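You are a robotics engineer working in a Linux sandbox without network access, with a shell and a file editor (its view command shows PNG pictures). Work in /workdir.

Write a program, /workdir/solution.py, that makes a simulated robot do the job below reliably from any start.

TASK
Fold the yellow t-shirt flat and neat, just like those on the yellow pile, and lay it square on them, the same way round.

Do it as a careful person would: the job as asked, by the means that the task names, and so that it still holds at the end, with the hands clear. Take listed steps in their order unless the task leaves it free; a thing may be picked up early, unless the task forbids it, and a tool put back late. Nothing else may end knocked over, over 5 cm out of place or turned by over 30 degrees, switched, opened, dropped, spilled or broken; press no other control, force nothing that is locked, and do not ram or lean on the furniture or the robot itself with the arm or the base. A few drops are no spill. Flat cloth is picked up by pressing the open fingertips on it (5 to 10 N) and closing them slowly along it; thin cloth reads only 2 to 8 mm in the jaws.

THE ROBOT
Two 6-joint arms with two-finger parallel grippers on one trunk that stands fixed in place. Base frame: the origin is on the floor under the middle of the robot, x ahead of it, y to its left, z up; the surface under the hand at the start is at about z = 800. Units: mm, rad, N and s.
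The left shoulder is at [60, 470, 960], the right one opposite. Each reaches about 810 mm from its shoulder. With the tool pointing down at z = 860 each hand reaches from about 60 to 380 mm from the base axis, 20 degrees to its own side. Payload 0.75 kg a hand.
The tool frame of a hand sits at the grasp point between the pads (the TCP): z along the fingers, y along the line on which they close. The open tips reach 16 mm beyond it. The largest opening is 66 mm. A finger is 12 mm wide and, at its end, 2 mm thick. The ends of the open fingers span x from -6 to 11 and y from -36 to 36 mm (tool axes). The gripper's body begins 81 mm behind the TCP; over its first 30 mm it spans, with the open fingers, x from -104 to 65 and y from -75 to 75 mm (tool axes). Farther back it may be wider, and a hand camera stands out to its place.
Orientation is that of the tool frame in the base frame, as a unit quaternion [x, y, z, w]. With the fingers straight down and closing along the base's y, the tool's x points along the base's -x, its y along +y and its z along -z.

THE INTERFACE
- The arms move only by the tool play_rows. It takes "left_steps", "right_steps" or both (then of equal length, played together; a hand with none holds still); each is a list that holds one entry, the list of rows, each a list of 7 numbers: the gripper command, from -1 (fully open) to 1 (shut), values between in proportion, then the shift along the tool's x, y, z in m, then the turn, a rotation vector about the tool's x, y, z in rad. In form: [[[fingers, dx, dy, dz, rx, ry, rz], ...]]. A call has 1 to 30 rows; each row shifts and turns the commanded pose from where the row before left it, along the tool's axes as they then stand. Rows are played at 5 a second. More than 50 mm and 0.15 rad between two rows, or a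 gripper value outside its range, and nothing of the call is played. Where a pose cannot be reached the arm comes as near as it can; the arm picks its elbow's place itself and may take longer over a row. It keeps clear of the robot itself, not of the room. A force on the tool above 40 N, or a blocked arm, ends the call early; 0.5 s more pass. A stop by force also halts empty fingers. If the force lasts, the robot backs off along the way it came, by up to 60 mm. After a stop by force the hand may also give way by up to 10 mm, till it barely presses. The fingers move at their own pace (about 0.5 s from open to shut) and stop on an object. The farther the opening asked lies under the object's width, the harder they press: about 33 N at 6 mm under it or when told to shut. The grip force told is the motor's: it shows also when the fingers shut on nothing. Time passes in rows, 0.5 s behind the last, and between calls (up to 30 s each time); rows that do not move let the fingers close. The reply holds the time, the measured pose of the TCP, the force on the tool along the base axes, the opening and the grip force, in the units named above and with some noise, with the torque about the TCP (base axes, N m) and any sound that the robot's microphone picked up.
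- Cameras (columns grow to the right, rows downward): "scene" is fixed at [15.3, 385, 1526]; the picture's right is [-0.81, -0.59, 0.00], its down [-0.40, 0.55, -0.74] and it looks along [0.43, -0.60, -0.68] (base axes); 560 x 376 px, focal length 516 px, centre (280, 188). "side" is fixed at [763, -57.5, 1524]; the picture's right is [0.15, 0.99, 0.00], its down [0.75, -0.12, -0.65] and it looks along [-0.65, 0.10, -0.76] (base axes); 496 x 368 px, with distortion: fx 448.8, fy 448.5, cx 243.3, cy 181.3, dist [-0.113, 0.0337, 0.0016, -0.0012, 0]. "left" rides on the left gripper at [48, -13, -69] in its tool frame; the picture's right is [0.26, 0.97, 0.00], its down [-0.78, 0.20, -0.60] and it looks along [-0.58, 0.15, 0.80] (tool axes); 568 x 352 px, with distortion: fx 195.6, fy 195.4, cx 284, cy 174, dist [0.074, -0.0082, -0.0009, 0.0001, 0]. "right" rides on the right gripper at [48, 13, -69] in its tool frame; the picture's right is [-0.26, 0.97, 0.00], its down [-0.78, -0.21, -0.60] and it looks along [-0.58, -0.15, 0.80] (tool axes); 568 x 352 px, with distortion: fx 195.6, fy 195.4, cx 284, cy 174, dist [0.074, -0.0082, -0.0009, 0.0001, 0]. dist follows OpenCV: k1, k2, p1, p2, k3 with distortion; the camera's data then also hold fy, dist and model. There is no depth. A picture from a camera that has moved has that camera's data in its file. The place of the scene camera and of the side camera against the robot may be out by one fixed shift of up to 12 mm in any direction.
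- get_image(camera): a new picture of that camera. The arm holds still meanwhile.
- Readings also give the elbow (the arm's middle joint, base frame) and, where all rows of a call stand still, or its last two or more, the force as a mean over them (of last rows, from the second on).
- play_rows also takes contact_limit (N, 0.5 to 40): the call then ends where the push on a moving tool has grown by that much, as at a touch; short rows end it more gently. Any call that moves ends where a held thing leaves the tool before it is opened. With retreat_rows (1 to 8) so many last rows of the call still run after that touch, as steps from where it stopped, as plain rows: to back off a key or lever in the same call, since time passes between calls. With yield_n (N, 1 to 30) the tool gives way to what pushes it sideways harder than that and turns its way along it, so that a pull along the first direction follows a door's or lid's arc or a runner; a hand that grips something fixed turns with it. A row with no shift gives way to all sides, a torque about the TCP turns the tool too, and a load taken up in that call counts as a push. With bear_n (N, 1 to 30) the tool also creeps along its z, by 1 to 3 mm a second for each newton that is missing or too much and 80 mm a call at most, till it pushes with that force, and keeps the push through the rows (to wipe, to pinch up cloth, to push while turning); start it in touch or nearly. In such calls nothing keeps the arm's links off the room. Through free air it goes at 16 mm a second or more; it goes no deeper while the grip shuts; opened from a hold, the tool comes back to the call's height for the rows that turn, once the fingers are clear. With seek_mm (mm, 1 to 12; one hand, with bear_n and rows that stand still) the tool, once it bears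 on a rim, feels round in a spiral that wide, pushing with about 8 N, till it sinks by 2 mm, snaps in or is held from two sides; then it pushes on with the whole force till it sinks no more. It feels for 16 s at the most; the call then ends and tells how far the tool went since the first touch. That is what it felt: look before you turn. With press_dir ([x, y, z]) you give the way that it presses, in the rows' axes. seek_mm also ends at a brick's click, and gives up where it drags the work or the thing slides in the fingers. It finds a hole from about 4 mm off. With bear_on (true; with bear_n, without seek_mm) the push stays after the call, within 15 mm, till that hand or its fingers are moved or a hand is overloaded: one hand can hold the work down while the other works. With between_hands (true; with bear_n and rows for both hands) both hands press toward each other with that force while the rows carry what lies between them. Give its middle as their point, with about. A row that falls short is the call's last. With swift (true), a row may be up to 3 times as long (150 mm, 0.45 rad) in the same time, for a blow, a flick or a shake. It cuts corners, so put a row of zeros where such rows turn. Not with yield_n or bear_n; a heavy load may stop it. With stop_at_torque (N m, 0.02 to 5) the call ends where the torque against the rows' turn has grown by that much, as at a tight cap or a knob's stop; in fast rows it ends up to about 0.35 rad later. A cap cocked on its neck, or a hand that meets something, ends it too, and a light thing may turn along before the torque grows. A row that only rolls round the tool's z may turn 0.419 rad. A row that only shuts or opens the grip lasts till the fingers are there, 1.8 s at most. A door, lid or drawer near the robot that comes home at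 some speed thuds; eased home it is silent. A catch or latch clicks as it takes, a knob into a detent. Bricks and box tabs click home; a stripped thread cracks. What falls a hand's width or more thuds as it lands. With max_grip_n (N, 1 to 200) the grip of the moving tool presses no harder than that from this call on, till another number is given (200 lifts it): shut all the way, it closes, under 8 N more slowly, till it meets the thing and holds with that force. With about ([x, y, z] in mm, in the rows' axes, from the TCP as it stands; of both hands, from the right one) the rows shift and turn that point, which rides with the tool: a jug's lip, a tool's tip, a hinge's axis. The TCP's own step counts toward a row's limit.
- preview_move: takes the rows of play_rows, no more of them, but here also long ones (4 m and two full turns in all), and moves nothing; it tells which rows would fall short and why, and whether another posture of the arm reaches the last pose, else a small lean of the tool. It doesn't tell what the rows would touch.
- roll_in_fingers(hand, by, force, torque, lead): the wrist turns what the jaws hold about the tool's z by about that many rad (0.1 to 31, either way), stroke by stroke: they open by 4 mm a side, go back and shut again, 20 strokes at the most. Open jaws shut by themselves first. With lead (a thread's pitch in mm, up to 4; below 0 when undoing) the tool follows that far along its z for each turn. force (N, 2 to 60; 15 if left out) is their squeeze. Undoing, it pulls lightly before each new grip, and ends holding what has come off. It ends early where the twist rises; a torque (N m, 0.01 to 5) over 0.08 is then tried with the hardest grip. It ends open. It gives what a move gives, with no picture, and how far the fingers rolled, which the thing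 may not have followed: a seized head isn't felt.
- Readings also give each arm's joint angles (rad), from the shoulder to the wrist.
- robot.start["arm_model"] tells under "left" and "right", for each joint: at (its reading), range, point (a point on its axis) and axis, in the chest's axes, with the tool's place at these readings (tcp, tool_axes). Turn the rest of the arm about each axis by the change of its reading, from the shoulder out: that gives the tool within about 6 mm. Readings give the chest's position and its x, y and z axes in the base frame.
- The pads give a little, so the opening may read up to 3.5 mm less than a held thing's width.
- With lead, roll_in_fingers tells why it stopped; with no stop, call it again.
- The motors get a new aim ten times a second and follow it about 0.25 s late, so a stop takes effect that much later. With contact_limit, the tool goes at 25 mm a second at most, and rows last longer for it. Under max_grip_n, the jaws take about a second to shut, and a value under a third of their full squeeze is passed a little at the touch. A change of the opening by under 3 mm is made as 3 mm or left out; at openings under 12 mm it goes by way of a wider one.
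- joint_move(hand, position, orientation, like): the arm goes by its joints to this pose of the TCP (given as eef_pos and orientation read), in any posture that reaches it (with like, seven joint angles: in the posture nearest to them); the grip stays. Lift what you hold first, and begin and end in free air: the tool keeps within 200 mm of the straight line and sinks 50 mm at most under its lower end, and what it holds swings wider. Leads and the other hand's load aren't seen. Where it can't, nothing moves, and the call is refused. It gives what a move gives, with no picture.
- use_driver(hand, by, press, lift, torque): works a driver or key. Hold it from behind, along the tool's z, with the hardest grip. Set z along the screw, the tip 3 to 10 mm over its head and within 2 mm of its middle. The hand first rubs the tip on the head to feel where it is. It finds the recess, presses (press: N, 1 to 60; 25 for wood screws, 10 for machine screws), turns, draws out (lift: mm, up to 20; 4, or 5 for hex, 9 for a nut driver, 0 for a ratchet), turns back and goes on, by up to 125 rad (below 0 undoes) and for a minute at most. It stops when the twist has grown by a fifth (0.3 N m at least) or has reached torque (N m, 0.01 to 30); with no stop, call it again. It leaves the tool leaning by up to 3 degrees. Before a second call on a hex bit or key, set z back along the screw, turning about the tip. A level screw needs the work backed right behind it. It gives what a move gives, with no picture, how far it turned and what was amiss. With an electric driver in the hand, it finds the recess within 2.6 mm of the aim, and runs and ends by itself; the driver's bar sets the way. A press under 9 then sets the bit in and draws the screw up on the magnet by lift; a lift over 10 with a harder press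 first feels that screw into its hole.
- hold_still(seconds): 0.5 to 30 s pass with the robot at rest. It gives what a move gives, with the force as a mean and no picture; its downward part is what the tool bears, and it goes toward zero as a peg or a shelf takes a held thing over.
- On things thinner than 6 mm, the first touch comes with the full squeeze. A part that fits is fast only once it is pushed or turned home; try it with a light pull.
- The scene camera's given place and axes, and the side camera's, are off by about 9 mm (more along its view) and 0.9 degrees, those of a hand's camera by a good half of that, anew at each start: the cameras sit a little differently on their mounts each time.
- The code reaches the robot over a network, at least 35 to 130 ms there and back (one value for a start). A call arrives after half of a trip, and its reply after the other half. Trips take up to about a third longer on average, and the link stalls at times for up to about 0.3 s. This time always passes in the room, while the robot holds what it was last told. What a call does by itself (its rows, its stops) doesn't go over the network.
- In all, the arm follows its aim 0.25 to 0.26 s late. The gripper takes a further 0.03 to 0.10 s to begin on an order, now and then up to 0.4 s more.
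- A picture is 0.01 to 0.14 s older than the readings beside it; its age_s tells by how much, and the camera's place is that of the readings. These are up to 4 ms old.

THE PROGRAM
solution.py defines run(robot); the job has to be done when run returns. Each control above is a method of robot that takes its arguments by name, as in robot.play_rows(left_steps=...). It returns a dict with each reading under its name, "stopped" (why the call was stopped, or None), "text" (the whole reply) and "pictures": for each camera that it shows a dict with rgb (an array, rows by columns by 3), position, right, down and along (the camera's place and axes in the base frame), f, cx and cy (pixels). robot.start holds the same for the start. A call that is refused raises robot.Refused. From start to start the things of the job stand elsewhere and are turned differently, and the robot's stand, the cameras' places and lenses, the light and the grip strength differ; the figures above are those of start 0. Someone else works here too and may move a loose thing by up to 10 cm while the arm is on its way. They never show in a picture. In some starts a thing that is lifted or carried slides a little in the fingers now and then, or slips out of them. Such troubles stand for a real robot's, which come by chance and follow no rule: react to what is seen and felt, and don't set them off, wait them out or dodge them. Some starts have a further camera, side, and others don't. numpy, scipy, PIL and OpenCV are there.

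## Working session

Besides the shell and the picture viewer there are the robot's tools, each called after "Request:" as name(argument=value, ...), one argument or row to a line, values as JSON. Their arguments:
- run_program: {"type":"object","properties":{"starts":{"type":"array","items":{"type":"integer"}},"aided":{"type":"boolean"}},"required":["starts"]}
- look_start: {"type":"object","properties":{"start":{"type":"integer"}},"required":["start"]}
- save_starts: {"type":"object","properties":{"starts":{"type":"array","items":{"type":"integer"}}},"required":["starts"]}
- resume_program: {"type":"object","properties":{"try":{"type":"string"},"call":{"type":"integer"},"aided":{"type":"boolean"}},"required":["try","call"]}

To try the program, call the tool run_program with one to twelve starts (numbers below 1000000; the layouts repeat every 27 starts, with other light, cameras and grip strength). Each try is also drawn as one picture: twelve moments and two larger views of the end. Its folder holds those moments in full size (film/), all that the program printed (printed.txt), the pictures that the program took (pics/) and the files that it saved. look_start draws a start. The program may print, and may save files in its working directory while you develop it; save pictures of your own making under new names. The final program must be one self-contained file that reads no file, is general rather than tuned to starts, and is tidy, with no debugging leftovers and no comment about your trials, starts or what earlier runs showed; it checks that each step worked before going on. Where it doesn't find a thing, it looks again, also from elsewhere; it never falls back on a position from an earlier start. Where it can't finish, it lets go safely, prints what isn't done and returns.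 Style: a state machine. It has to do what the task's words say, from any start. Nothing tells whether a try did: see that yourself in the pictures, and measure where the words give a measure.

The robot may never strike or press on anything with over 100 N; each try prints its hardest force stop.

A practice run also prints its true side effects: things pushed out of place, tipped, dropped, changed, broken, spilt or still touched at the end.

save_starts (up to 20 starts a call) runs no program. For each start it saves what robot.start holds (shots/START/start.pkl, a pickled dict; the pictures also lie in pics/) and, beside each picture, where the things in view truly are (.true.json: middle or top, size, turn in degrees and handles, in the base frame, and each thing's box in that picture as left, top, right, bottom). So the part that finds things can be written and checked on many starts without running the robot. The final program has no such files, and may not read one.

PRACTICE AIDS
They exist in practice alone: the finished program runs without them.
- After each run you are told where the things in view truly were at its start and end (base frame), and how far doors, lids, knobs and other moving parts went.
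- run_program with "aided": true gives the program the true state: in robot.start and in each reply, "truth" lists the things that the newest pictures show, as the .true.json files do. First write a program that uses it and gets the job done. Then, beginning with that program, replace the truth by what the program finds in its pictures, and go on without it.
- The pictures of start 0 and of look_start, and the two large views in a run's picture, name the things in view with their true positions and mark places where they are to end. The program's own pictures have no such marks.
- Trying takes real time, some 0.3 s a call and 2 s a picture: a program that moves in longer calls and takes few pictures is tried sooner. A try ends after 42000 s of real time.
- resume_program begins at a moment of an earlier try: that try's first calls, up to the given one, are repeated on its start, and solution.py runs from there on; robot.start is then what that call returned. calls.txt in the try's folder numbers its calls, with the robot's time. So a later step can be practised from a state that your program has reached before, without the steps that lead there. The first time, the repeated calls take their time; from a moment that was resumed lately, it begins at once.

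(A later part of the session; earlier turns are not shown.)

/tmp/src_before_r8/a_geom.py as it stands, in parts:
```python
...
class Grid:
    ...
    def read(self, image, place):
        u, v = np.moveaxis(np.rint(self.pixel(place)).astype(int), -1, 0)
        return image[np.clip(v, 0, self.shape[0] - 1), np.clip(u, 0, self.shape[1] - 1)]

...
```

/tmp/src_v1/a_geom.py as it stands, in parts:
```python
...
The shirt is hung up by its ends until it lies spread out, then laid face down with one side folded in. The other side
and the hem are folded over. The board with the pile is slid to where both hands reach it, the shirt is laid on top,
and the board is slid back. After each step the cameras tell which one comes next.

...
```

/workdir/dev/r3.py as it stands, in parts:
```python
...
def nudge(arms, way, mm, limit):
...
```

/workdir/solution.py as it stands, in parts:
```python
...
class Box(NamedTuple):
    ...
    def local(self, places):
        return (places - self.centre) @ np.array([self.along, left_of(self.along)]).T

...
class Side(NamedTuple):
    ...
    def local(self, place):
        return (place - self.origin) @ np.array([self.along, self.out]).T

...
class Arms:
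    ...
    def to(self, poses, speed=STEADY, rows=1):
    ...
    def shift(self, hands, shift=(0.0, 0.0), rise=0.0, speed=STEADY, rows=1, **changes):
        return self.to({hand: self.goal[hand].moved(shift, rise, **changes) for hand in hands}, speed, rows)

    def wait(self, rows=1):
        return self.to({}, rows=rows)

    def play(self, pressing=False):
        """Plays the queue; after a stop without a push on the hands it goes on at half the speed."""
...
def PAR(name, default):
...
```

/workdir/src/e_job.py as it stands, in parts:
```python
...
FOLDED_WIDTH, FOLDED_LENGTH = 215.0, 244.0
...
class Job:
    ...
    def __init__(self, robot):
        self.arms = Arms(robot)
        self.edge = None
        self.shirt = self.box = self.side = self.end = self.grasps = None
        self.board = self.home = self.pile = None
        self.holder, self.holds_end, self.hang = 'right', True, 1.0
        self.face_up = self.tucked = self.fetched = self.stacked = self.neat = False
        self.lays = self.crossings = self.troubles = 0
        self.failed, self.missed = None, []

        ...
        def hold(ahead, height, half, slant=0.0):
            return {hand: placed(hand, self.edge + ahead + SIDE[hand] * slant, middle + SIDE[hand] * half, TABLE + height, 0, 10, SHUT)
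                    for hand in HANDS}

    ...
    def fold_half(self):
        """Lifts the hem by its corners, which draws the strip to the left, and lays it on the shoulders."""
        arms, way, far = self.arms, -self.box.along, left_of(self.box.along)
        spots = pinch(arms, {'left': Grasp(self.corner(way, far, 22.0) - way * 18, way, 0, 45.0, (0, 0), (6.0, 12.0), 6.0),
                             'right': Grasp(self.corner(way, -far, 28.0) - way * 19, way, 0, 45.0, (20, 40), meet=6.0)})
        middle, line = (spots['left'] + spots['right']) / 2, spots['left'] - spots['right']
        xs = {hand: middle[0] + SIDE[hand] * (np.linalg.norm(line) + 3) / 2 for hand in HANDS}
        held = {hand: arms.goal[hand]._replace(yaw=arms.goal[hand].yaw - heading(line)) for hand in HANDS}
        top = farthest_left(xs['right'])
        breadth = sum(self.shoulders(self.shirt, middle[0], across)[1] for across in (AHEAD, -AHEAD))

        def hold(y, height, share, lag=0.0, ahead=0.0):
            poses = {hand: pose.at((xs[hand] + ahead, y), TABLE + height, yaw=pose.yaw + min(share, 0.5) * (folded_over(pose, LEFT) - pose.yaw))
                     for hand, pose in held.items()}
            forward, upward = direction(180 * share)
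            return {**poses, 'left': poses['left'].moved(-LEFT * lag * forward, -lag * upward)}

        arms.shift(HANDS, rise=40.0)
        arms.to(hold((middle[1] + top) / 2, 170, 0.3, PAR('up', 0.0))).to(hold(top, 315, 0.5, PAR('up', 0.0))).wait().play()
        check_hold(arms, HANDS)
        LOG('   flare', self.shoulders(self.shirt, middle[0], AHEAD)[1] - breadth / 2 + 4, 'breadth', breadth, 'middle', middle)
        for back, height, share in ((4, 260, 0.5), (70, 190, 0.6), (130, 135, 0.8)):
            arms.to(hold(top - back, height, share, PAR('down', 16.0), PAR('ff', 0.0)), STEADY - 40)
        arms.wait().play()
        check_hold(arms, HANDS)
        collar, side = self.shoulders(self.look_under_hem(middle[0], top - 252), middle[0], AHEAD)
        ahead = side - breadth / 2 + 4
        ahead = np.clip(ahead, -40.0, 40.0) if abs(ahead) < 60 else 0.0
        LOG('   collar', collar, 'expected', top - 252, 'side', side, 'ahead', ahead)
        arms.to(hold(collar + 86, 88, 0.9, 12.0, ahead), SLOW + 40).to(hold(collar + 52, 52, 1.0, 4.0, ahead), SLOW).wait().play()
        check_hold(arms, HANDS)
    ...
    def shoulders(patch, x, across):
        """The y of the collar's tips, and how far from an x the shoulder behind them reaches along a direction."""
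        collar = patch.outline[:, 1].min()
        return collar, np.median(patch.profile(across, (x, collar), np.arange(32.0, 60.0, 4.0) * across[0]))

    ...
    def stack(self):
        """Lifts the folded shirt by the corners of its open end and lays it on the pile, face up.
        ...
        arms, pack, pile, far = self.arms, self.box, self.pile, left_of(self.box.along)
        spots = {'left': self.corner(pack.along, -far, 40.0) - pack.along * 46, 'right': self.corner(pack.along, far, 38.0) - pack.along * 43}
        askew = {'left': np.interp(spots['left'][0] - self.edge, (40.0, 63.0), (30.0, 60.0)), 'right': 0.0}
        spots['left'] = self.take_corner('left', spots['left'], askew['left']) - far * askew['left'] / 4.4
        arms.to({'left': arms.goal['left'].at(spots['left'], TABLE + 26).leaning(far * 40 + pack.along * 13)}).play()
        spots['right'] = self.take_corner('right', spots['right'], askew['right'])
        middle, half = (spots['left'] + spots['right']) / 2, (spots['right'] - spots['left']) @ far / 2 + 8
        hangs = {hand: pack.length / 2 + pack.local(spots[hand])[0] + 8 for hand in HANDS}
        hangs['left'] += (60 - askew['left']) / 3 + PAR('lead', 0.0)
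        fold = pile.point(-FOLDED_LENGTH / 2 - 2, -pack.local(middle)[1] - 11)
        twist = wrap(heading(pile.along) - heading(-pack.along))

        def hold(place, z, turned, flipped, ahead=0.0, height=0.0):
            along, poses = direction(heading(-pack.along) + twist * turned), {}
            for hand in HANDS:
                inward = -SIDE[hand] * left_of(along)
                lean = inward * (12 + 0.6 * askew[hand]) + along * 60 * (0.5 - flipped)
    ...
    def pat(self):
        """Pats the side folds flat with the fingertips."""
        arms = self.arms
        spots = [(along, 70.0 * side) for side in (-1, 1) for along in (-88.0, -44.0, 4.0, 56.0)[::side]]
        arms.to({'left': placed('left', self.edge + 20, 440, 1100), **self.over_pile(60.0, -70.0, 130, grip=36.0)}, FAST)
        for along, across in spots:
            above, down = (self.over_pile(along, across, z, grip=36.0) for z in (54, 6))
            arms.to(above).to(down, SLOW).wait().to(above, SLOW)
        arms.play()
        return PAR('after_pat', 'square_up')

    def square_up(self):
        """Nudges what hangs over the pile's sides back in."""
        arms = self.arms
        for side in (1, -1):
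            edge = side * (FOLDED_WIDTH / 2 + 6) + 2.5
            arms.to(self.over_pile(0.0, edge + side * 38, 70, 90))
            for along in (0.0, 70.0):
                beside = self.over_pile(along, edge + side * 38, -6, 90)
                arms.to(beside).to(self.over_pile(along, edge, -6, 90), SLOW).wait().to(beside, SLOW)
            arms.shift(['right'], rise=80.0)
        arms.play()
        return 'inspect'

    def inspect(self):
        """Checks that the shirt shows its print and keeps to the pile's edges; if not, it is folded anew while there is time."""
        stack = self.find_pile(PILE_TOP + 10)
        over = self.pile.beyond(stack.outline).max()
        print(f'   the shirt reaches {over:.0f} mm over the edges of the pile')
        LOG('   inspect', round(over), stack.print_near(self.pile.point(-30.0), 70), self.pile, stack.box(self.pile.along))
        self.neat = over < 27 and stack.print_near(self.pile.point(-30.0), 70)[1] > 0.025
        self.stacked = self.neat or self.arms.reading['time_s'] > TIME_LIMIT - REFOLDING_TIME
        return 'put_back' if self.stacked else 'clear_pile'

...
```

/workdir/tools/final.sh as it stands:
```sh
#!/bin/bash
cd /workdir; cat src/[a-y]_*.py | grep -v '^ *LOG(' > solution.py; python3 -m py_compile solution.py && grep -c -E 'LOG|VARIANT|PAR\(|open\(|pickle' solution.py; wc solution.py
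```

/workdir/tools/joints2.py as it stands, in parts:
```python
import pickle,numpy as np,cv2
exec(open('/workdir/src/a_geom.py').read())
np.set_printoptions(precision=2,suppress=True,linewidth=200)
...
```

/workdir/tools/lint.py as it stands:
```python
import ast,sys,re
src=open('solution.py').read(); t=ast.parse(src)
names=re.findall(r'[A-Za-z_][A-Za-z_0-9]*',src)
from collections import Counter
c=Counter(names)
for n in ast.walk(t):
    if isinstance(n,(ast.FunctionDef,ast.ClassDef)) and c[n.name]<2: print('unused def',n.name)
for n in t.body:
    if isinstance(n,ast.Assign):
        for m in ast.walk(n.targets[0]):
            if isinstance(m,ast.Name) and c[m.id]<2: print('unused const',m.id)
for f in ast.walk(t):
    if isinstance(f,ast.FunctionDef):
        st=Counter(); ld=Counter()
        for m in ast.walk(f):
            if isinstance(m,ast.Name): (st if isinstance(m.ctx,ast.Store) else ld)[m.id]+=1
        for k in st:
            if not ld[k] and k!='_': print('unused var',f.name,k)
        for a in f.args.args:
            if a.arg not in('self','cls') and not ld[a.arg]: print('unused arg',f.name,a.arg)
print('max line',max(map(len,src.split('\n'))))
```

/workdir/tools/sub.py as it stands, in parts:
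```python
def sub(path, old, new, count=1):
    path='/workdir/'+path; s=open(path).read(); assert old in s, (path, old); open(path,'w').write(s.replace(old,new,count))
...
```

View /workdir/view/a.png

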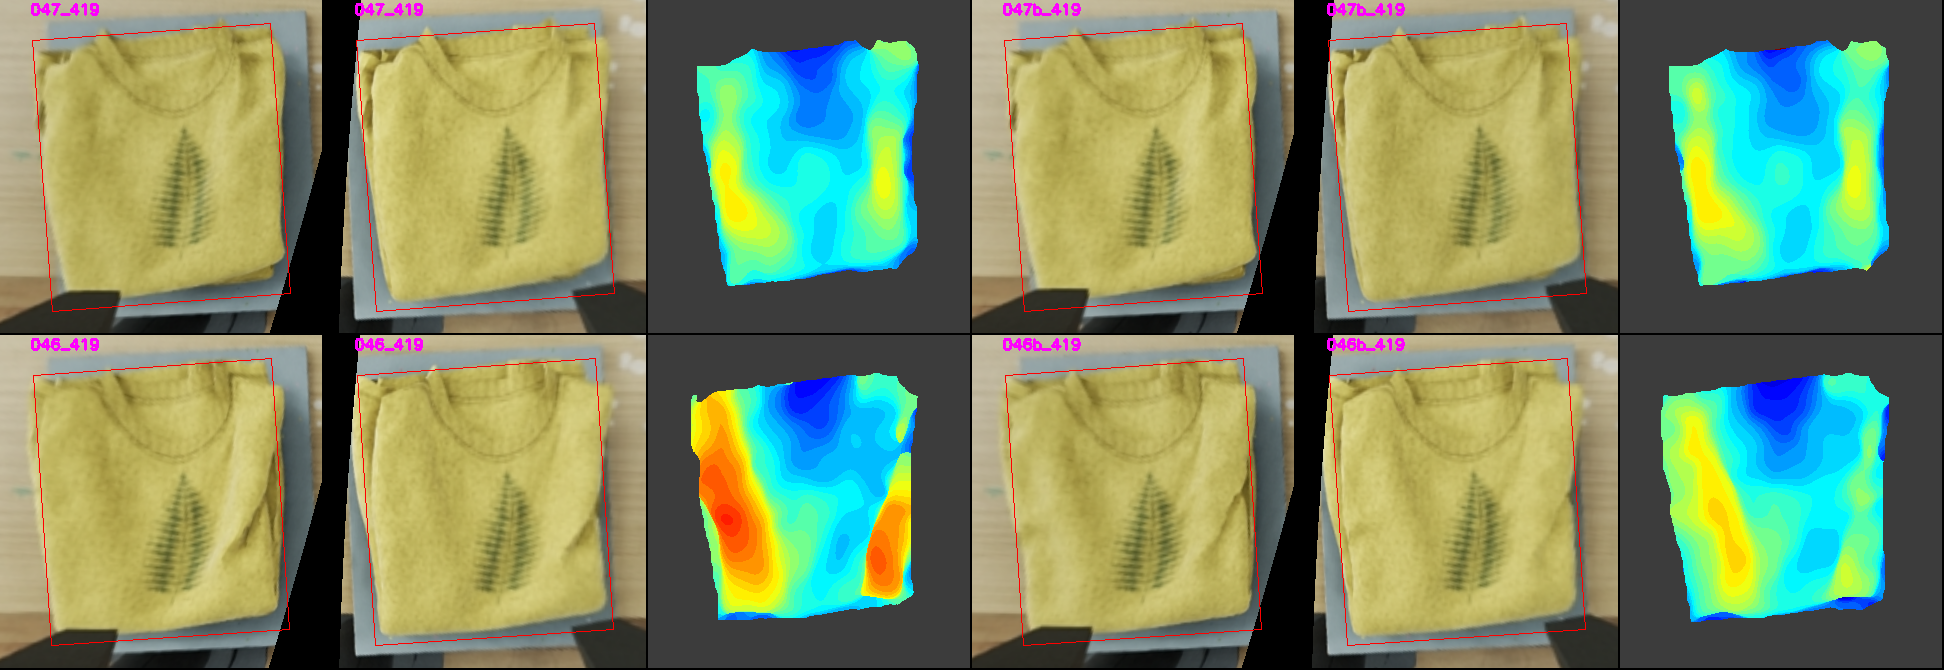

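```bash
cd /workdir; export OMP_NUM_THREADS=1; cp -r src /tmp/src_pre_v2; python3 - <<'EOF'
exec(open('tools/sub.py').read())
P='src/e_job.py'
sub(P,"arms.to(hold((middle[1] + top) / 2, 170, 0.3, PAR('up', 0.0))).to(hold(top, 315, 0.5, PAR('up', 0.0))).wait().play()",
      "arms.to(hold((middle[1] + top) / 2, 170, 0.3, 10.0)).to(hold(top, 315, 0.5, 10.0)).wait().play()")
sub(P,"hold(top - back, height, share, PAR('down', 16.0), PAR('ff', 0.0))","hold(top - back, height, share, 15.0, 12.0)")
sub(P,"(60 - askew['left']) / 3 + PAR('lead', 0.0)","(60 - askew['left']) / 3 + 7")
sub(P,"""        arms.play()
        return PAR('after_pat', 'square_up')
""","""        arms.play()
        self.nudged = False
        return 'inspect'
""")
sub(P,"""            arms.shift(['right'], rise=80.0)
        arms.play()
        return 'inspect'
""","""            arms.shift(['right'], rise=80.0)
        arms.play()
        self.nudged = True
        return 'inspect'
""")
sub(P,"""        self.neat = over < 27 and""","""        overhang = np.abs(self.pile.local(stack.outline)[:, 1]).max() - FOLDED_WIDTH / 2
        if 13 < overhang < 40 and not self.nudged:
            return 'square_up'
        self.neat = over < 27 and""")
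sub(P,"self.face_up = self.tucked = self.fetched = self.stacked = self.neat = False","self.face_up = self.tucked = self.fetched = self.nudged = self.stacked = self.neat = False")
sub(P,'''        """Lifts the hem by its corners, which draws the strip to the left, and lays it on the shoulders."""
''','''        """Lifts the hem by its corners, which draws the strip to the left, and lays it on the shoulders.

        The left hand lags a little behind the right one, which keeps the fold square to the strip.
        """
''')
sub('src/a_geom.py',"the shirt is laid on top,\nand the board is slid back. After each step","the shirt is laid on top\nand patted flat, and the board is slid back. After each step")
EOF
head -8 src/a_geom.py; grep -n "def local" -A4 src/a_geom.py; grep -n "def over_pile" -A3 src/e_job.py; tools/build.sh r10; timeout 300 python3 tools/dry.py dev/d3.py 2>&1 | tail -30; tools/final.sh; python3 tools/lint.py; diff /tmp/final_v1.py solution.py
```

```text
"""Folds the yellow t-shirt and lays it on the yellow pile.

The shirt is hung up by its ends until it lies spread out, then laid face down with one side folded in. The other side
and the hem are folded over. The board with the pile is slid to where both hands reach it, the shirt is laid on top
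and patted flat, and the board is slid back. After each step the cameras tell which one comes next.

Lengths are in mm, angles in degrees unless a name says otherwise; all places are in the base frame.
"""
557:    def over_pile(self, along, across, z, yaw=0.0, grip=OPEN):
558-        return {'right': Pose(*self.pile.point(along, across), PILE_TOP + z, heading(self.pile.along) + yaw, grip=grip)}
559-
560-    def pat(self):
built
270
   board [ 401. -199.    3.]
   the shirt reaches 0 mm over the edges of the pile
   board [ 500. -570.   15.]
['pick_up 12 >trail', 'trail 3 >take_tail', 'take_tail 11 >spread', 'spread 7 >assess', 'assess 2 >cross', 'assess 1 >cross', 'cross 5 >spread', 'spread 7 >assess', 'assess 2 >lay_flat', 'lay_flat 17 >assess', 'assess 4 >fold_near', 'fold_near 11 >check_strip', 'check_strip 4 >fold_half', 'fold_half 15 >check_pack', 'check_pack 4 >fetch_pile', 'fetch_pile 21 >stack', 'stack 27 >pat', 'inspect 9 >clear_pile', 'clear_pile 21 >put_back', 'put_back 12 >assess'] 193.4
320
   board [ 411. -556.   -3.]
   board [ 393. -207.   -3.]
   the shirt reaches 0 mm over the edges of the pile
   board [ 463. -468.   21.]
   board [ 487. -573.   -7.]
['pick_up 13 >trail', 'trail 3 >take_tail', 'take_tail 11 >spread', 'spread 7 >assess', 'assess 2 >cross', 'assess 1 >cross', 'cross 5 >spread', 'spread 7 >assess', 'assess 2 >lay_flat', 'lay_flat 17 >assess', 'assess 4 >fold_near', 'fold_near 11 >check_strip', 'check_strip 4 >fold_half', 'fold_half 15 >check_pack', 'check_pack 4 >fetch_pile', 'fetch_pile 28 >stack', 'stack 26 >pat', 'inspect 9 >clear_pile', 'clear_pile 22 >put_back', 'put_back 20 >assess'] 209.0
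370
   board [ 455. -570.    0.]
   board [ 420. -233.    0.]
   the shirt reaches 0 mm over the edges of the pile
   board [ 480. -574.    8.]
['pick_up 13 >trail', 'trail 3 >take_tail', 'take_tail 11 >spread', 'spread 7 >assess', 'assess 2 >cross', 'assess 1 >cross', 'cross 5 >spread', 'spread 7 >assess', 'assess 2 >lay_flat', 'lay_flat 16 >assess', 'assess 4 >fold_near', 'fold_near 11 >check_strip', 'check_strip 4 >fold_half', 'fold_half 14 >check_pack', 'check_pack 4 >fetch_pile', 'fetch_pile 27 >stack', 'stack 27 >pat', 'inspect 9 >clear_pile', 'clear_pile 22 >put_back', 'put_back 12 >assess'] 199.8
0
 1738 10408 86485 solution.py
max line 144
4,5c4,5
< and the hem are folded over. The board with the pile is slid to where both hands reach it, the shirt is laid on top,
< and the board is slid back. After each step the cameras tell which one comes next.
---
> and the hem are folded over. The board with the pile is slid to where both hands reach it, the shirt is laid on top
> and patted flat, and the board is slid back. After each step the cameras tell which one comes next.
1111c1111
<         self.face_up = self.tucked = self.fetched = self.stacked = self.neat = False
---
>         self.face_up = self.tucked = self.fetched = self.nudged = self.stacked = self.neat = False
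1479c1479,1482
<         """Lifts the hem by its corners, which draws the strip to the left, and lays it on the shoulders."""
---
>         """Lifts the hem by its corners, which draws the strip to the left, and lays it on the shoulders.
> 
>         The left hand lags a little behind the right one, which keeps the fold square to the strip.
>         """
1496c1499
<         arms.to(hold((middle[1] + top) / 2, 170, 0.3)).to(hold(top, 315, 0.5)).wait().play()
---
>         arms.to(hold((middle[1] + top) / 2, 170, 0.3, 10.0)).to(hold(top, 315, 0.5, 10.0)).wait().play()
1499c1502
<             arms.to(hold(top - back, height, share, 16.0), STEADY - 40)
---
>             arms.to(hold(top - back, height, share, 15.0, 12.0), STEADY - 40)
1579c1582
<         hangs['left'] += (60 - askew['left']) / 3
---
>         hangs['left'] += (60 - askew['left']) / 3 + 7
1603a1607,1635
>         return 'pat'
> 
>     def over_pile(self, along, across, z, yaw=0.0, grip=OPEN):
>         return {'right': Pose(*self.pile.point(along, across), PILE_TOP + z, heading(self.pile.along) + yaw, grip=grip)}
> 
>     def pat(self):
>         """Pats the side folds flat with the fingertips."""
>         arms = self.arms
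>         spots = [(along, 70.0 * side) for side in (-1, 1) for along in (-88.0, -44.0, 4.0, 56.0)[::side]]
>         arms.to({'left': placed('left', self.edge + 20, 440, 1100), **self.over_pile(60.0, -70.0, 130, grip=36.0)}, FAST)
>         for along, across in spots:
>             above, down = (self.over_pile(along, across, z, grip=36.0) for z in (54, 6))
>             arms.to(above).to(down, SLOW).wait().to(above, SLOW)
>         arms.play()
>         self.nudged = False
>         return 'inspect'
> 
>     def square_up(self):
>         """Nudges what hangs over the pile's sides back in."""
>         arms = self.arms
>         for side in (1, -1):
>             edge = side * (FOLDED_WIDTH / 2 + 6) + 2.5
>             arms.to(self.over_pile(0.0, edge + side * 38, 70, 90))
>             for along in (0.0, 70.0):
>                 beside = self.over_pile(along, edge + side * 38, -6, 90)
>                 arms.to(beside).to(self.over_pile(along, edge, -6, 90), SLOW).wait().to(beside, SLOW)
>             arms.shift(['right'], rise=80.0)
>         arms.play()
>         self.nudged = True
1610a1643,1645
>         overhang = np.abs(self.pile.local(stack.outline)[:, 1]).max() - FOLDED_WIDTH / 2
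>         if 13 < overhang < 40 and not self.nudged:
>             return 'square_up'
```

```bash
cd /workdir; cp solution.py /tmp/final_v2.py; cp -r src /tmp/src_v2
```

```text
(no output)
```

Request:
run_program(
  starts=[432,435,438,441,442,445,448,451,454,458],
)

```text
start 432: the program ran to its end; ended at 254 s after 148 calls; force stops 0; side effects: none; picture: runs/048_start432/film.png
truly, at the start (base frame, mm): yellow t-shirt middle [436.0, -144.0, 832.0], its own corners (two of the hem, then the upper outer ends) [[414.0, -87.0, 801.0], [462.0, -137.0, 801.0], [427.0, -250.0, 804.0], [400.0, -172.0, 801.0]], the middle of its top edge [403.0, -159.0, 859.0], 18% lying open
truly, at the end (base frame, mm): yellow t-shirt middle [468.0, -574.0, 861.0], its own corners (two of the hem, then the upper outer ends) [[561.0, -512.0, 859.0], [591.0, -585.0, 865.0], [499.0, -526.0, 861.0], [472.0, -596.0, 858.0]], the middle of its top edge [581.0, -572.0, 860.0], 28% lying open; unstapled canvas middle [420.0, 500.0, 810.0], turned 90.0 degrees; folded yellow t-shirt middle [466.0, -578.0, 840.0], turned -79.0 degrees; folded yellow t-shirt middle [468.0, -580.0, 819.0], turned -82.0 degrees; shirt board middle [466.0, -585.0, 804.0], turned -80.0 degrees
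truly, parts that move: staple gun lever turns from 0 (shut) to 22 (open) degrees: -0 at the start, -0 to -0 on the way, -0 at the end; hair dryer switch turns from -12 (shut) to 12 (open) degrees: -12 at the start, -12 to -12 on the way, -12 at the end; sharpener button slides from 0 (shut) to 4 (open) mm: -0 at the start, -0 to -0 on the way, -0 at the end; shavings tray slides from 0 (shut) to 55 (open) mm: 0 at the start, 0 to 0 on the way, 0 at the end
0 s: calibrate
14 s: pick_up
34 s: trail
37 s: take_tail
48 s: spread
58 s: assess
60 s: cross
67 s: spread
79 s: assess
84 s: lay_flat
101 s: assess
103 s: lay_flat
121 s: assess
126 s: fold_near
138 s: check_strip
144 s: fold_half
159 s: check_pack
164 s: fetch_pile
188 s: stack
216 s: pat
230 s: inspect
   the shirt reaches 14 mm over the edges of the pile
238 s: put_back
254 s: report
The shirt lies folded on the pile.

start 435: the program ran to its end; ended at 286 s after 163 calls; force stops 0; side effects: none; picture: runs/048_start435/film.png
truly, at the start (base frame, mm): yellow t-shirt middle [624.0, -256.0, 832.0], its own corners (two of the hem, then the upper outer ends) [[609.0, -197.0, 801.0], [651.0, -252.0, 801.0], [604.0, -361.0, 804.0], [586.0, -280.0, 801.0]], the middle of its top edge [590.0, -267.0, 859.0], 18% lying open; unstapled canvas middle [520.0, 400.0, 810.0], turned 90.0 degrees
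truly, at the end (base frame, mm): yellow t-shirt middle [535.0, -647.0, 861.0], its own corners (two of the hem, then the upper outer ends) [[646.0, -604.0, 862.0], [660.0, -677.0, 863.0], [576.0, -607.0, 864.0], [528.0, -683.0, 862.0]], the middle of its top edge [643.0, -656.0, 857.0], 28% lying open; folded yellow t-shirt middle [541.0, -654.0, 840.0], turned -85.0 degrees; unstapled canvas middle [520.0, 400.0, 810.0], turned 90.0 degrees; folded yellow t-shirt middle [542.0, -660.0, 819.0], turned -88.0 degrees; shirt board middle [553.0, -660.0, 804.0], turned -87.0 degrees; staple gun lever middle [725.0, 427.0, 937.0], turned to -0.0 degrees (shut 0.0, open 22.0)
truly, parts that move: staple gun lever turns from 0 (shut) to 22 (open) degrees: -0 at the start, -0 to -0 on the way, -0 at the end; hair dryer switch turns from -12 (shut) to 12 (open) degrees: -12 at the start, -12 to -12 on the way, -12 at the end
0 s: calibrate
13 s: pick_up
32 s: trail
35 s: take_tail
47 s: spread
57 s: assess
59 s: cross
65 s: spread
77 s: assess
79 s: lay_flat
97 s: assess
99 s: lay_flat
118 s: assess
122 s: fold_near
135 s: check_strip
139 s: fold_half
154 s: check_pack
158 s: fetch_pile
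192 s: stack
218 s: pat
232 s: inspect
   the shirt reaches 18 mm over the edges of the pile
239 s: square_up
254 s: inspect
   the shirt reaches 14 mm over the edges of the pile
261 s: put_back
286 s: report
The shirt lies folded on the pile.

start 438: the program ran to its end; ended at 250 s after 143 calls; force stops 0; side effects: none; picture: runs/048_start438/film.png
truly, at the start (base frame, mm): yellow t-shirt middle [474.0, -53.0, 832.0], its own corners (two of the hem, then the upper outer ends) [[478.0, 8.0, 801.0], [501.0, -57.0, 801.0], [423.0, -146.0, 804.0], [430.0, -64.0, 801.0]], the middle of its top edge [438.0, -53.0, 859.0], 18% lying open
truly, at the end (base frame, mm): yellow t-shirt middle [480.0, -470.0, 861.0], its own corners (two of the hem, then the upper outer ends) [[591.0, -417.0, 860.0], [610.0, -506.0, 862.0], [509.0, -434.0, 866.0], [473.0, -496.0, 863.0]], the middle of its top edge [589.0, -458.0, 857.0], 28% lying open; folded yellow t-shirt middle [487.0, -471.0, 840.0], turned -82.0 degrees; folded yellow t-shirt middle [490.0, -474.0, 819.0], turned -84.0 degrees; unstapled canvas middle [420.0, 600.0, 810.0], turned 90.0 degrees; shirt board middle [487.0, -478.0, 804.0], turned -83.0 degrees
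truly, parts that move: staple gun lever turns from 0 (shut) to 22 (open) degrees: -0 at the start, -0 to -0 on the way, -0 at the end; hair dryer switch turns from -12 (shut) to 12 (open) degrees: -12 at the start, -12 to -12 on the way, -12 at the end; top plan chest drawer slides from 0 (shut) to 613 (open) mm: 0 at the start, 0 to 0 on the way, 0 at the end; shavings tray slides from 0 (shut) to 55 (open) mm: 0 at the start, 0 to 0 on the way, 0 at the end; sharpener button slides from 0 (shut) to 4 (open) mm: -0 at the start, -0 to -0 on the way, -0 at the end
0 s: calibrate
14 s: pick_up
33 s: trail
37 s: take_tail
49 s: spread
61 s: assess
63 s: lay_flat
81 s: assess
83 s: lay_flat
102 s: assess
107 s: fold_near
120 s: check_strip
124 s: fold_half
140 s: check_pack
145 s: fetch_pile
178 s: stack
205 s: pat
219 s: inspect
   the shirt reaches 10 mm over the edges of the pile
227 s: put_back
250 s: report
The shirt lies folded on the pile.

start 441: the program ran to its end; ended at 293 s after 167 calls; force stops 0; side effects: none; picture: runs/048_start441/film.png
truly, at the start (base frame, mm): yellow t-shirt middle [521.0, -68.0, 832.0], its own corners (two of the hem, then the upper outer ends) [[493.0, -14.0, 801.0], [546.0, -58.0, 801.0], [525.0, -174.0, 804.0], [489.0, -100.0, 801.0]], the middle of its top edge [490.0, -87.0, 859.0], 18% lying open
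truly, at the end (base frame, mm): yellow t-shirt middle [472.0, -568.0, 861.0], its own corners (two of the hem, then the upper outer ends) [[580.0, -480.0, 865.0], [601.0, -603.0, 862.0], [484.0, -523.0, 863.0], [459.0, -599.0, 855.0]], the middle of its top edge [586.0, -561.0, 861.0], 29% lying open; unstapled canvas middle [420.0, 500.0, 810.0], turned 90.0 degrees; folded yellow t-shirt middle [477.0, -575.0, 840.0], turned -79.0 degrees; folded yellow t-shirt middle [480.0, -576.0, 819.0], turned -82.0 degrees; shirt board middle [477.0, -582.0, 804.0], turned -81.0 degrees
truly, parts that move: staple gun lever turns from 0 (shut) to 22 (open) degrees: -0 at the start, -0 to -0 on the way, -0 at the end; hair dryer switch turns from -12 (shut) to 12 (open) degrees: -12 at the start, -12 to -12 on the way, -12 at the end; sharpener button slides from 0 (shut) to 4 (open) mm: -0 at the start, -0 to -0 on the way, -0 at the end; shavings tray slides from 0 (shut) to 55 (open) mm: 0 at the start, 0 to 0 on the way, 0 at the end
0 s: calibrate
14 s: pick_up
34 s: trail
38 s: take_tail
49 s: spread
59 s: assess
64 s: cross
71 s: spread
84 s: assess
88 s: lay_flat
105 s: assess
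111 s: lay_flat
128 s: assess
134 s: fold_near
146 s: check_strip
151 s: fold_half
167 s: check_pack
172 s: fetch_pile
205 s: stack
233 s: pat
247 s: inspect
   the shirt reaches 19 mm over the edges of the pile
255 s: square_up
269 s: inspect
   the shirt reaches 17 mm over the edges of the pile
278 s: put_back
293 s: report
The shirt lies folded on the pile.

start 442: the program ran to its end; ended at 261 s after 153 calls; force stops 0; side effects: none; picture: runs/048_start442/film.png
truly, at the start (base frame, mm): yellow t-shirt middle [487.0, -157.0, 832.0], its own corners (two of the hem, then the upper outer ends) [[483.0, -97.0, 801.0], [514.0, -158.0, 801.0], [449.0, -257.0, 804.0], [445.0, -175.0, 801.0]], the middle of its top edge [452.0, -163.0, 859.0], 18% lying open
truly, at the end (base frame, mm): yellow t-shirt middle [454.0, -634.0, 861.0], its own corners (two of the hem, then the upper outer ends) [[572.0, -566.0, 861.0], [583.0, -654.0, 862.0], [491.0, -590.0, 861.0], [455.0, -675.0, 860.0]], the middle of its top edge [560.0, -627.0, 856.0], 29% lying open; unstapled canvas middle [470.0, 450.0, 810.0], turned 90.0 degrees; folded yellow t-shirt middle [476.0, -628.0, 840.0], turned -83.0 degrees; folded yellow t-shirt middle [478.0, -632.0, 819.0], turned -86.0 degrees; shirt board middle [475.0, -635.0, 804.0], turned -84.0 degrees; staple gun lever middle [675.0, 477.0, 937.0], turned to -0.0 degrees (shut 0.0, open 22.0)
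truly, parts that move: staple gun lever turns from 0 (shut) to 22 (open) degrees: -0 at the start, -0 to -0 on the way, -0 at the end; hair dryer switch turns from -12 (shut) to 12 (open) degrees: -12 at the start, -12 to -12 on the way, -12 at the end; sharpener button slides from 0 (shut) to 4 (open) mm: -0 at the start, -0 to -0 on the way, -0 at the end
0 s: calibrate
12 s: pick_up
30 s: trail
34 s: take_tail
45 s: spread
55 s: assess
57 s: cross
63 s: spread
74 s: assess
76 s: lay_flat
94 s: assess
97 s: lay_flat
115 s: assess
120 s: fold_near
132 s: check_strip
136 s: fold_half
151 s: check_pack
156 s: fetch_pile
188 s: stack
215 s: pat
229 s: inspect
   the shirt reaches 10 mm over the edges of the pile
236 s: put_back
261 s: report
The shirt lies folded on the pile.

start 445: the program ran to its end; ended at 279 s after 159 calls; force stops 0; side effects: none; picture: runs/048_start445/film.png
truly, at the start (base frame, mm): yellow t-shirt middle [481.0, -196.0, 832.0], its own corners (two of the hem, then the upper outer ends) [[481.0, -135.0, 801.0], [508.0, -199.0, 801.0], [435.0, -292.0, 804.0], [438.0, -210.0, 801.0]], the middle of its top edge [445.0, -199.0, 859.0], 18% lying open
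truly, at the end (base frame, mm): yellow t-shirt middle [463.0, -667.0, 861.0], its own corners (two of the hem, then the upper outer ends) [[583.0, -619.0, 860.0], [581.0, -726.0, 861.0], [506.0, -622.0, 860.0], [453.0, -706.0, 860.0]], the middle of its top edge [572.0, -681.0, 856.0], 29% lying open; unstapled canvas middle [420.0, 400.0, 810.0], turned 90.0 degrees; folded yellow t-shirt middle [470.0, -671.0, 840.0], turned -90.0 degrees; folded yellow t-shirt middle [468.0, -680.0, 819.0], turned -93.0 degrees; shirt board middle [469.0, -677.0, 804.0], turned -91.0 degrees; staple gun lever middle [625.0, 427.0, 937.0], turned to -0.0 degrees (shut 0.0, open 22.0)
truly, parts that move: staple gun lever turns from 0 (shut) to 22 (open) degrees: -0 at the start, -0 to -0 on the way, -0 at the end; hair dryer switch turns from -12 (shut) to 12 (open) degrees: -12 at the start, -12 to -12 on the way, -12 at the end; sharpener button slides from 0 (shut) to 4 (open) mm: -0 at the start, -0 to -0 on the way, -0 at the end; shavings tray slides from 0 (shut) to 55 (open) mm: 0 at the start, 0 to 0 on the way, 0 at the end
0 s: calibrate
14 s: pick_up
33 s: trail
37 s: take_tail
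49 s: spread
58 s: assess
60 s: cross
67 s: spread
79 s: assess
84 s: lay_flat
101 s: assess
103 s: lay_flat
121 s: assess
126 s: fold_near
138 s: check_strip
143 s: fold_half
159 s: check_pack
164 s: fetch_pile
190 s: stack
217 s: pat
231 s: inspect
   the shirt reaches 19 mm over the edges of the pile
239 s: square_up
253 s: inspect
   the shirt reaches 15 mm over the edges of the pile
262 s: put_back
278 s: report
The shirt lies folded on the pile.

start 448: the program ran to its end; ended at 263 s after 155 calls; force stops 0; side effects: none; picture: runs/048_start448/film.png
truly, at the start (base frame, mm): yellow t-shirt middle [481.0, -172.0, 832.0], its own corners (two of the hem, then the upper outer ends) [[453.0, -118.0, 801.0], [506.0, -162.0, 801.0], [485.0, -278.0, 804.0], [449.0, -204.0, 801.0]], the middle of its top edge [450.0, -191.0, 859.0], 18% lying open; unstapled canvas middle [420.0, 500.0, 810.0], turned 90.0 degrees
truly, at the end (base frame, mm): yellow t-shirt middle [475.0, -569.0, 861.0], its own corners (two of the hem, then the upper outer ends) [[567.0, -488.0, 863.0], [596.0, -577.0, 860.0], [508.0, -518.0, 863.0], [487.0, -595.0, 858.0]], the middle of its top edge [587.0, -546.0, 857.0], 29% lying open; unstapled canvas middle [420.0, 500.0, 810.0], turned 90.0 degrees; folded yellow t-shirt middle [482.0, -562.0, 840.0], turned -71.0 degrees; folded yellow t-shirt middle [484.0, -564.0, 819.0], turned -74.0 degrees; shirt board middle [483.0, -568.0, 804.0], turned -73.0 degrees; staple gun lever middle [625.0, 527.0, 937.0], turned to -0.0 degrees (shut 0.0, open 22.0)
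truly, parts that move: staple gun lever turns from 0 (shut) to 22 (open) degrees: -0 at the start, -0 to -0 on the way, -0 at the end; hair dryer switch turns from -12 (shut) to 12 (open) degrees: -12 at the start, -12 to -12 on the way, -12 at the end; top plan chest drawer slides from 0 (shut) to 613 (open) mm: 0 at the start, 0 to 0 on the way, 0 at the end; sharpener button slides from 0 (shut) to 4 (open) mm: -0 at the start, -0 to -0 on the way, -0 at the end
0 s: calibrate
12 s: pick_up
30 s: trail
34 s: take_tail
45 s: spread
56 s: assess
58 s: cross
64 s: spread
76 s: assess
78 s: lay_flat
96 s: assess
98 s: lay_flat
115 s: assess
120 s: fold_near
132 s: check_strip
136 s: fold_half
151 s: check_pack
155 s: fetch_pile
178 s: stack
205 s: pat
219 s: inspect
   the shirt reaches 22 mm over the edges of the pile
226 s: square_up
240 s: inspect
   the shirt reaches 22 mm over the edges of the pile
248 s: put_back
263 s: report
The shirt lies folded on the pile.

start 451: the program ran to its end; ended at 280 s after 167 calls; force stops 0; side effects: none; picture: runs/048_start451/film.png
truly, at the start (base frame, mm): yellow t-shirt middle [493.0, -216.0, 832.0], its own corners (two of the hem, then the upper outer ends) [[485.0, -156.0, 801.0], [520.0, -215.0, 801.0], [461.0, -318.0, 804.0], [452.0, -236.0, 801.0]], the middle of its top edge [458.0, -224.0, 859.0], 18% lying open; unstapled canvas middle [470.0, 450.0, 810.0], turned 90.0 degrees
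truly, at the end (base frame, mm): yellow t-shirt middle [499.0, -628.0, 861.0], its own corners (two of the hem, then the upper outer ends) [[625.0, -590.0, 858.0], [615.0, -683.0, 862.0], [525.0, -604.0, 860.0], [486.0, -674.0, 859.0]], the middle of its top edge [611.0, -643.0, 860.0], 28% lying open; unstapled canvas middle [470.0, 450.0, 810.0], turned 90.0 degrees; folded yellow t-shirt middle [509.0, -632.0, 840.0], turned -92.0 degrees; folded yellow t-shirt middle [506.0, -643.0, 819.0], turned -95.0 degrees; shirt board middle [507.0, -639.0, 804.0], turned -94.0 degrees; staple gun lever middle [675.0, 477.0, 937.0], turned to -0.0 degrees (shut 0.0, open 22.0)
truly, parts that move: staple gun lever turns from 0 (shut) to 22 (open) degrees: -0 at the start, -0 to -0 on the way, -0 at the end; hair dryer switch turns from -12 (shut) to 12 (open) degrees: -12 at the start, -12 to -12 on the way, -12 at the end; sharpener button slides from 0 (shut) to 4 (open) mm: -0 at the start, -0 to -0 on the way, -0 at the end; shavings tray slides from 0 (shut) to 55 (open) mm: 0 at the start, 0 to 0 on the way, 0 at the end
0 s: calibrate
13 s: pick_up
31 s: trail
35 s: take_tail
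46 s: spread
57 s: assess
62 s: cross
67 s: spread
79 s: assess
84 s: lay_flat
100 s: assess
105 s: lay_flat
122 s: assess
127 s: fold_near
139 s: check_strip
144 s: fold_half
159 s: check_pack
163 s: fetch_pile
207 s: stack
234 s: pat
247 s: inspect
   the shirt reaches 15 mm over the edges of the pile
255 s: put_back
280 s: report
The shirt lies folded on the pile.

start 454: the program ran to its end; ended at 284 s after 159 calls; force stops 0; side effects: none; picture: runs/048_start454/film.png
truly, at the start (base frame, mm): yellow t-shirt middle [476.0, -218.0, 832.0], its own corners (two of the hem, then the upper outer ends) [[463.0, -159.0, 801.0], [503.0, -215.0, 801.0], [452.0, -322.0, 804.0], [436.0, -241.0, 801.0]], the middle of its top edge [441.0, -229.0, 859.0], 18% lying open; unstapled canvas middle [420.0, 450.0, 810.0], turned 90.0 degrees
truly, at the end (base frame, mm): yellow t-shirt middle [468.0, -604.0, 861.0], its own corners (two of the hem, then the upper outer ends) [[559.0, -558.0, 859.0], [598.0, -623.0, 862.0], [503.0, -560.0, 864.0], [475.0, -624.0, 863.0]], the middle of its top edge [582.0, -600.0, 856.0], 29% lying open; unstapled canvas middle [420.0, 450.0, 810.0], turned 90.0 degrees; folded yellow t-shirt middle [475.0, -606.0, 840.0], turned -75.0 degrees; folded yellow t-shirt middle [478.0, -607.0, 819.0], turned -78.0 degrees; shirt board middle [476.0, -612.0, 804.0], turned -76.0 degrees; staple gun lever middle [625.0, 478.0, 937.0], turned to -0.0 degrees (shut 0.0, open 22.0)
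truly, parts that move: staple gun lever turns from 0 (shut) to 22 (open) degrees: -0 at the start, -0 to -0 on the way, -0 at the end; hair dryer switch turns from -12 (shut) to 12 (open) degrees: -12 at the start, -12 to -12 on the way, -12 at the end; sharpener button slides from 0 (shut) to 4 (open) mm: -0 at the start, -0 to -0 on the way, -0 at the end; shavings tray slides from 0 (shut) to 55 (open) mm: 0 at the start, 0 to 0 on the way, 0 at the end
0 s: calibrate
14 s: pick_up
33 s: trail
36 s: take_tail
48 s: spread
59 s: assess
61 s: cross
67 s: spread
79 s: assess
81 s: lay_flat
100 s: assess
102 s: lay_flat
120 s: assess
126 s: fold_near
138 s: check_strip
142 s: fold_half
158 s: check_pack
163 s: fetch_pile
196 s: stack
224 s: pat
237 s: inspect
   the shirt reaches 20 mm over the edges of the pile
245 s: square_up
259 s: inspect
   the shirt reaches 20 mm over the edges of the pile
268 s: put_back
283 s: report
The shirt lies folded on the pile.

start 458: the program ran to its end; ended at 390 s after 213 calls; force stops 0; side effects: none; picture: runs/048_start458/film.png
truly, at the start (base frame, mm): yellow t-shirt middle [510.0, -24.0, 832.0], its own corners (two of the hem, then the upper outer ends) [[494.0, 34.0, 801.0], [537.0, -20.0, 801.0], [493.0, -130.0, 804.0], [473.0, -50.0, 801.0]], the middle of its top edge [476.0, -37.0, 859.0], 18% lying open
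truly, at the end (base frame, mm): yellow t-shirt middle [445.0, -528.0, 861.0], its own corners (two of the hem, then the upper outer ends) [[565.0, -465.0, 861.0], [568.0, -575.0, 867.0], [477.0, -498.0, 864.0], [427.0, -545.0, 857.0]], the middle of its top edge [551.0, -532.0, 856.0], 30% lying open; folded yellow t-shirt middle [462.0, -527.0, 840.0], turned -85.0 degrees; unstapled canvas middle [420.0, 550.0, 810.0], turned 90.0 degrees; folded yellow t-shirt middle [464.0, -532.0, 819.0], turned -88.0 degrees; shirt board middle [461.0, -534.0, 804.0], turned -86.0 degrees; staple gun lever middle [625.0, 577.0, 937.0], turned to -0.0 degrees (shut 0.0, open 22.0)
truly, parts that move: staple gun lever turns from 0 (shut) to 22 (open) degrees: -0 at the start, -0 to -0 on the way, -0 at the end; hair dryer switch turns from -12 (shut) to 12 (open) degrees: -12 at the start, -12 to -12 on the way, -12 at the end; shavings tray slides from 0 (shut) to 55 (open) mm: 0 at the start, 0 to 0 on the way, 0 at the end; sharpener button slides from 0 (shut) to 4 (open) mm: -0 at the start, -0 to -0 on the way, -0 at the end
0 s: calibrate
14 s: pick_up
34 s: trail
38 s: take_tail
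49 s: spread
59 s: assess
61 s: lay_flat
81 s: assess
87 s: pick_up
96 s: trail
100 s: take_tail
113 s: spread
125 s: assess
127 s: lay_flat
146 s: assess
148 s: pick_up
155 s: trail
159 s: take_tail
171 s: spread
182 s: assess
184 s: cross
190 s: spread
203 s: assess
205 s: lay_flat
224 s: assess
226 s: lay_flat
245 s: assess
250 s: fold_near
263 s: check_strip
268 s: fold_half
284 s: check_pack
289 s: fetch_pile
325 s: stack
353 s: pat
367 s: inspect
   the shirt reaches 14 mm over the edges of the pile
375 s: put_back
390 s: report
The shirt lies folded on the pile.
```

```bash
cd /workdir; export OMP_NUM_THREADS=1; time python3 tools/sv.py '048_*'
```

```text
048_start432 beyond far/near/left/right [  4. -12.  12.   4.] own box 235 231 turn -1 fill 0.92 top 5/50/95 [861. 870. 876.]
048_start435 beyond far/near/left/right [ 4. -3. 10.  4.] own box 246 226 turn -4 fill 0.9 top 5/50/95 [860. 870. 878.]
048_start438 beyond far/near/left/right [ 0. -6.  4.  2.] own box 238 222 turn 0 fill 0.96 top 5/50/95 [860. 870. 874.]
048_start441 beyond far/near/left/right [ 5. -5. 16.  0.] own box 243 231 turn 0 fill 0.92 top 5/50/95 [860. 870. 876.]
048_start442 beyond far/near/left/right [-8.  6. 10.  8.] own box 242 232 turn 0 fill 0.93 top 5/50/95 [858. 868. 874.]
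048_start445 beyond far/near/left/right [ 3. -5. 12.  4.] own box 237 228 turn -4 fill 0.93 top 5/50/95 [856. 867. 873.]
048_start448 beyond far/near/left/right [ 0. -2.  8. 16.] own box 239 231 turn -6 fill 0.92 top 5/50/95 [862. 872. 878.]
048_start451 beyond far/near/left/right [-1. -1. 11.  3.] own box 241 228 turn -3 fill 0.91 top 5/50/95 [864. 872. 878.]
048_start454 beyond far/near/left/right [-1. -4.  7. 16.] own box 237 233 turn -3 fill 0.9 top 5/50/95 [858. 870. 876.]
048_start458 beyond far/near/left/right [-4.  4. 10.  8.] own box 241 232 turn -2 fill 0.95 top 5/50/95 [860. 870. 876.]
real	1m24.713s
user	1m20.822s
sys	0m0.995s
```

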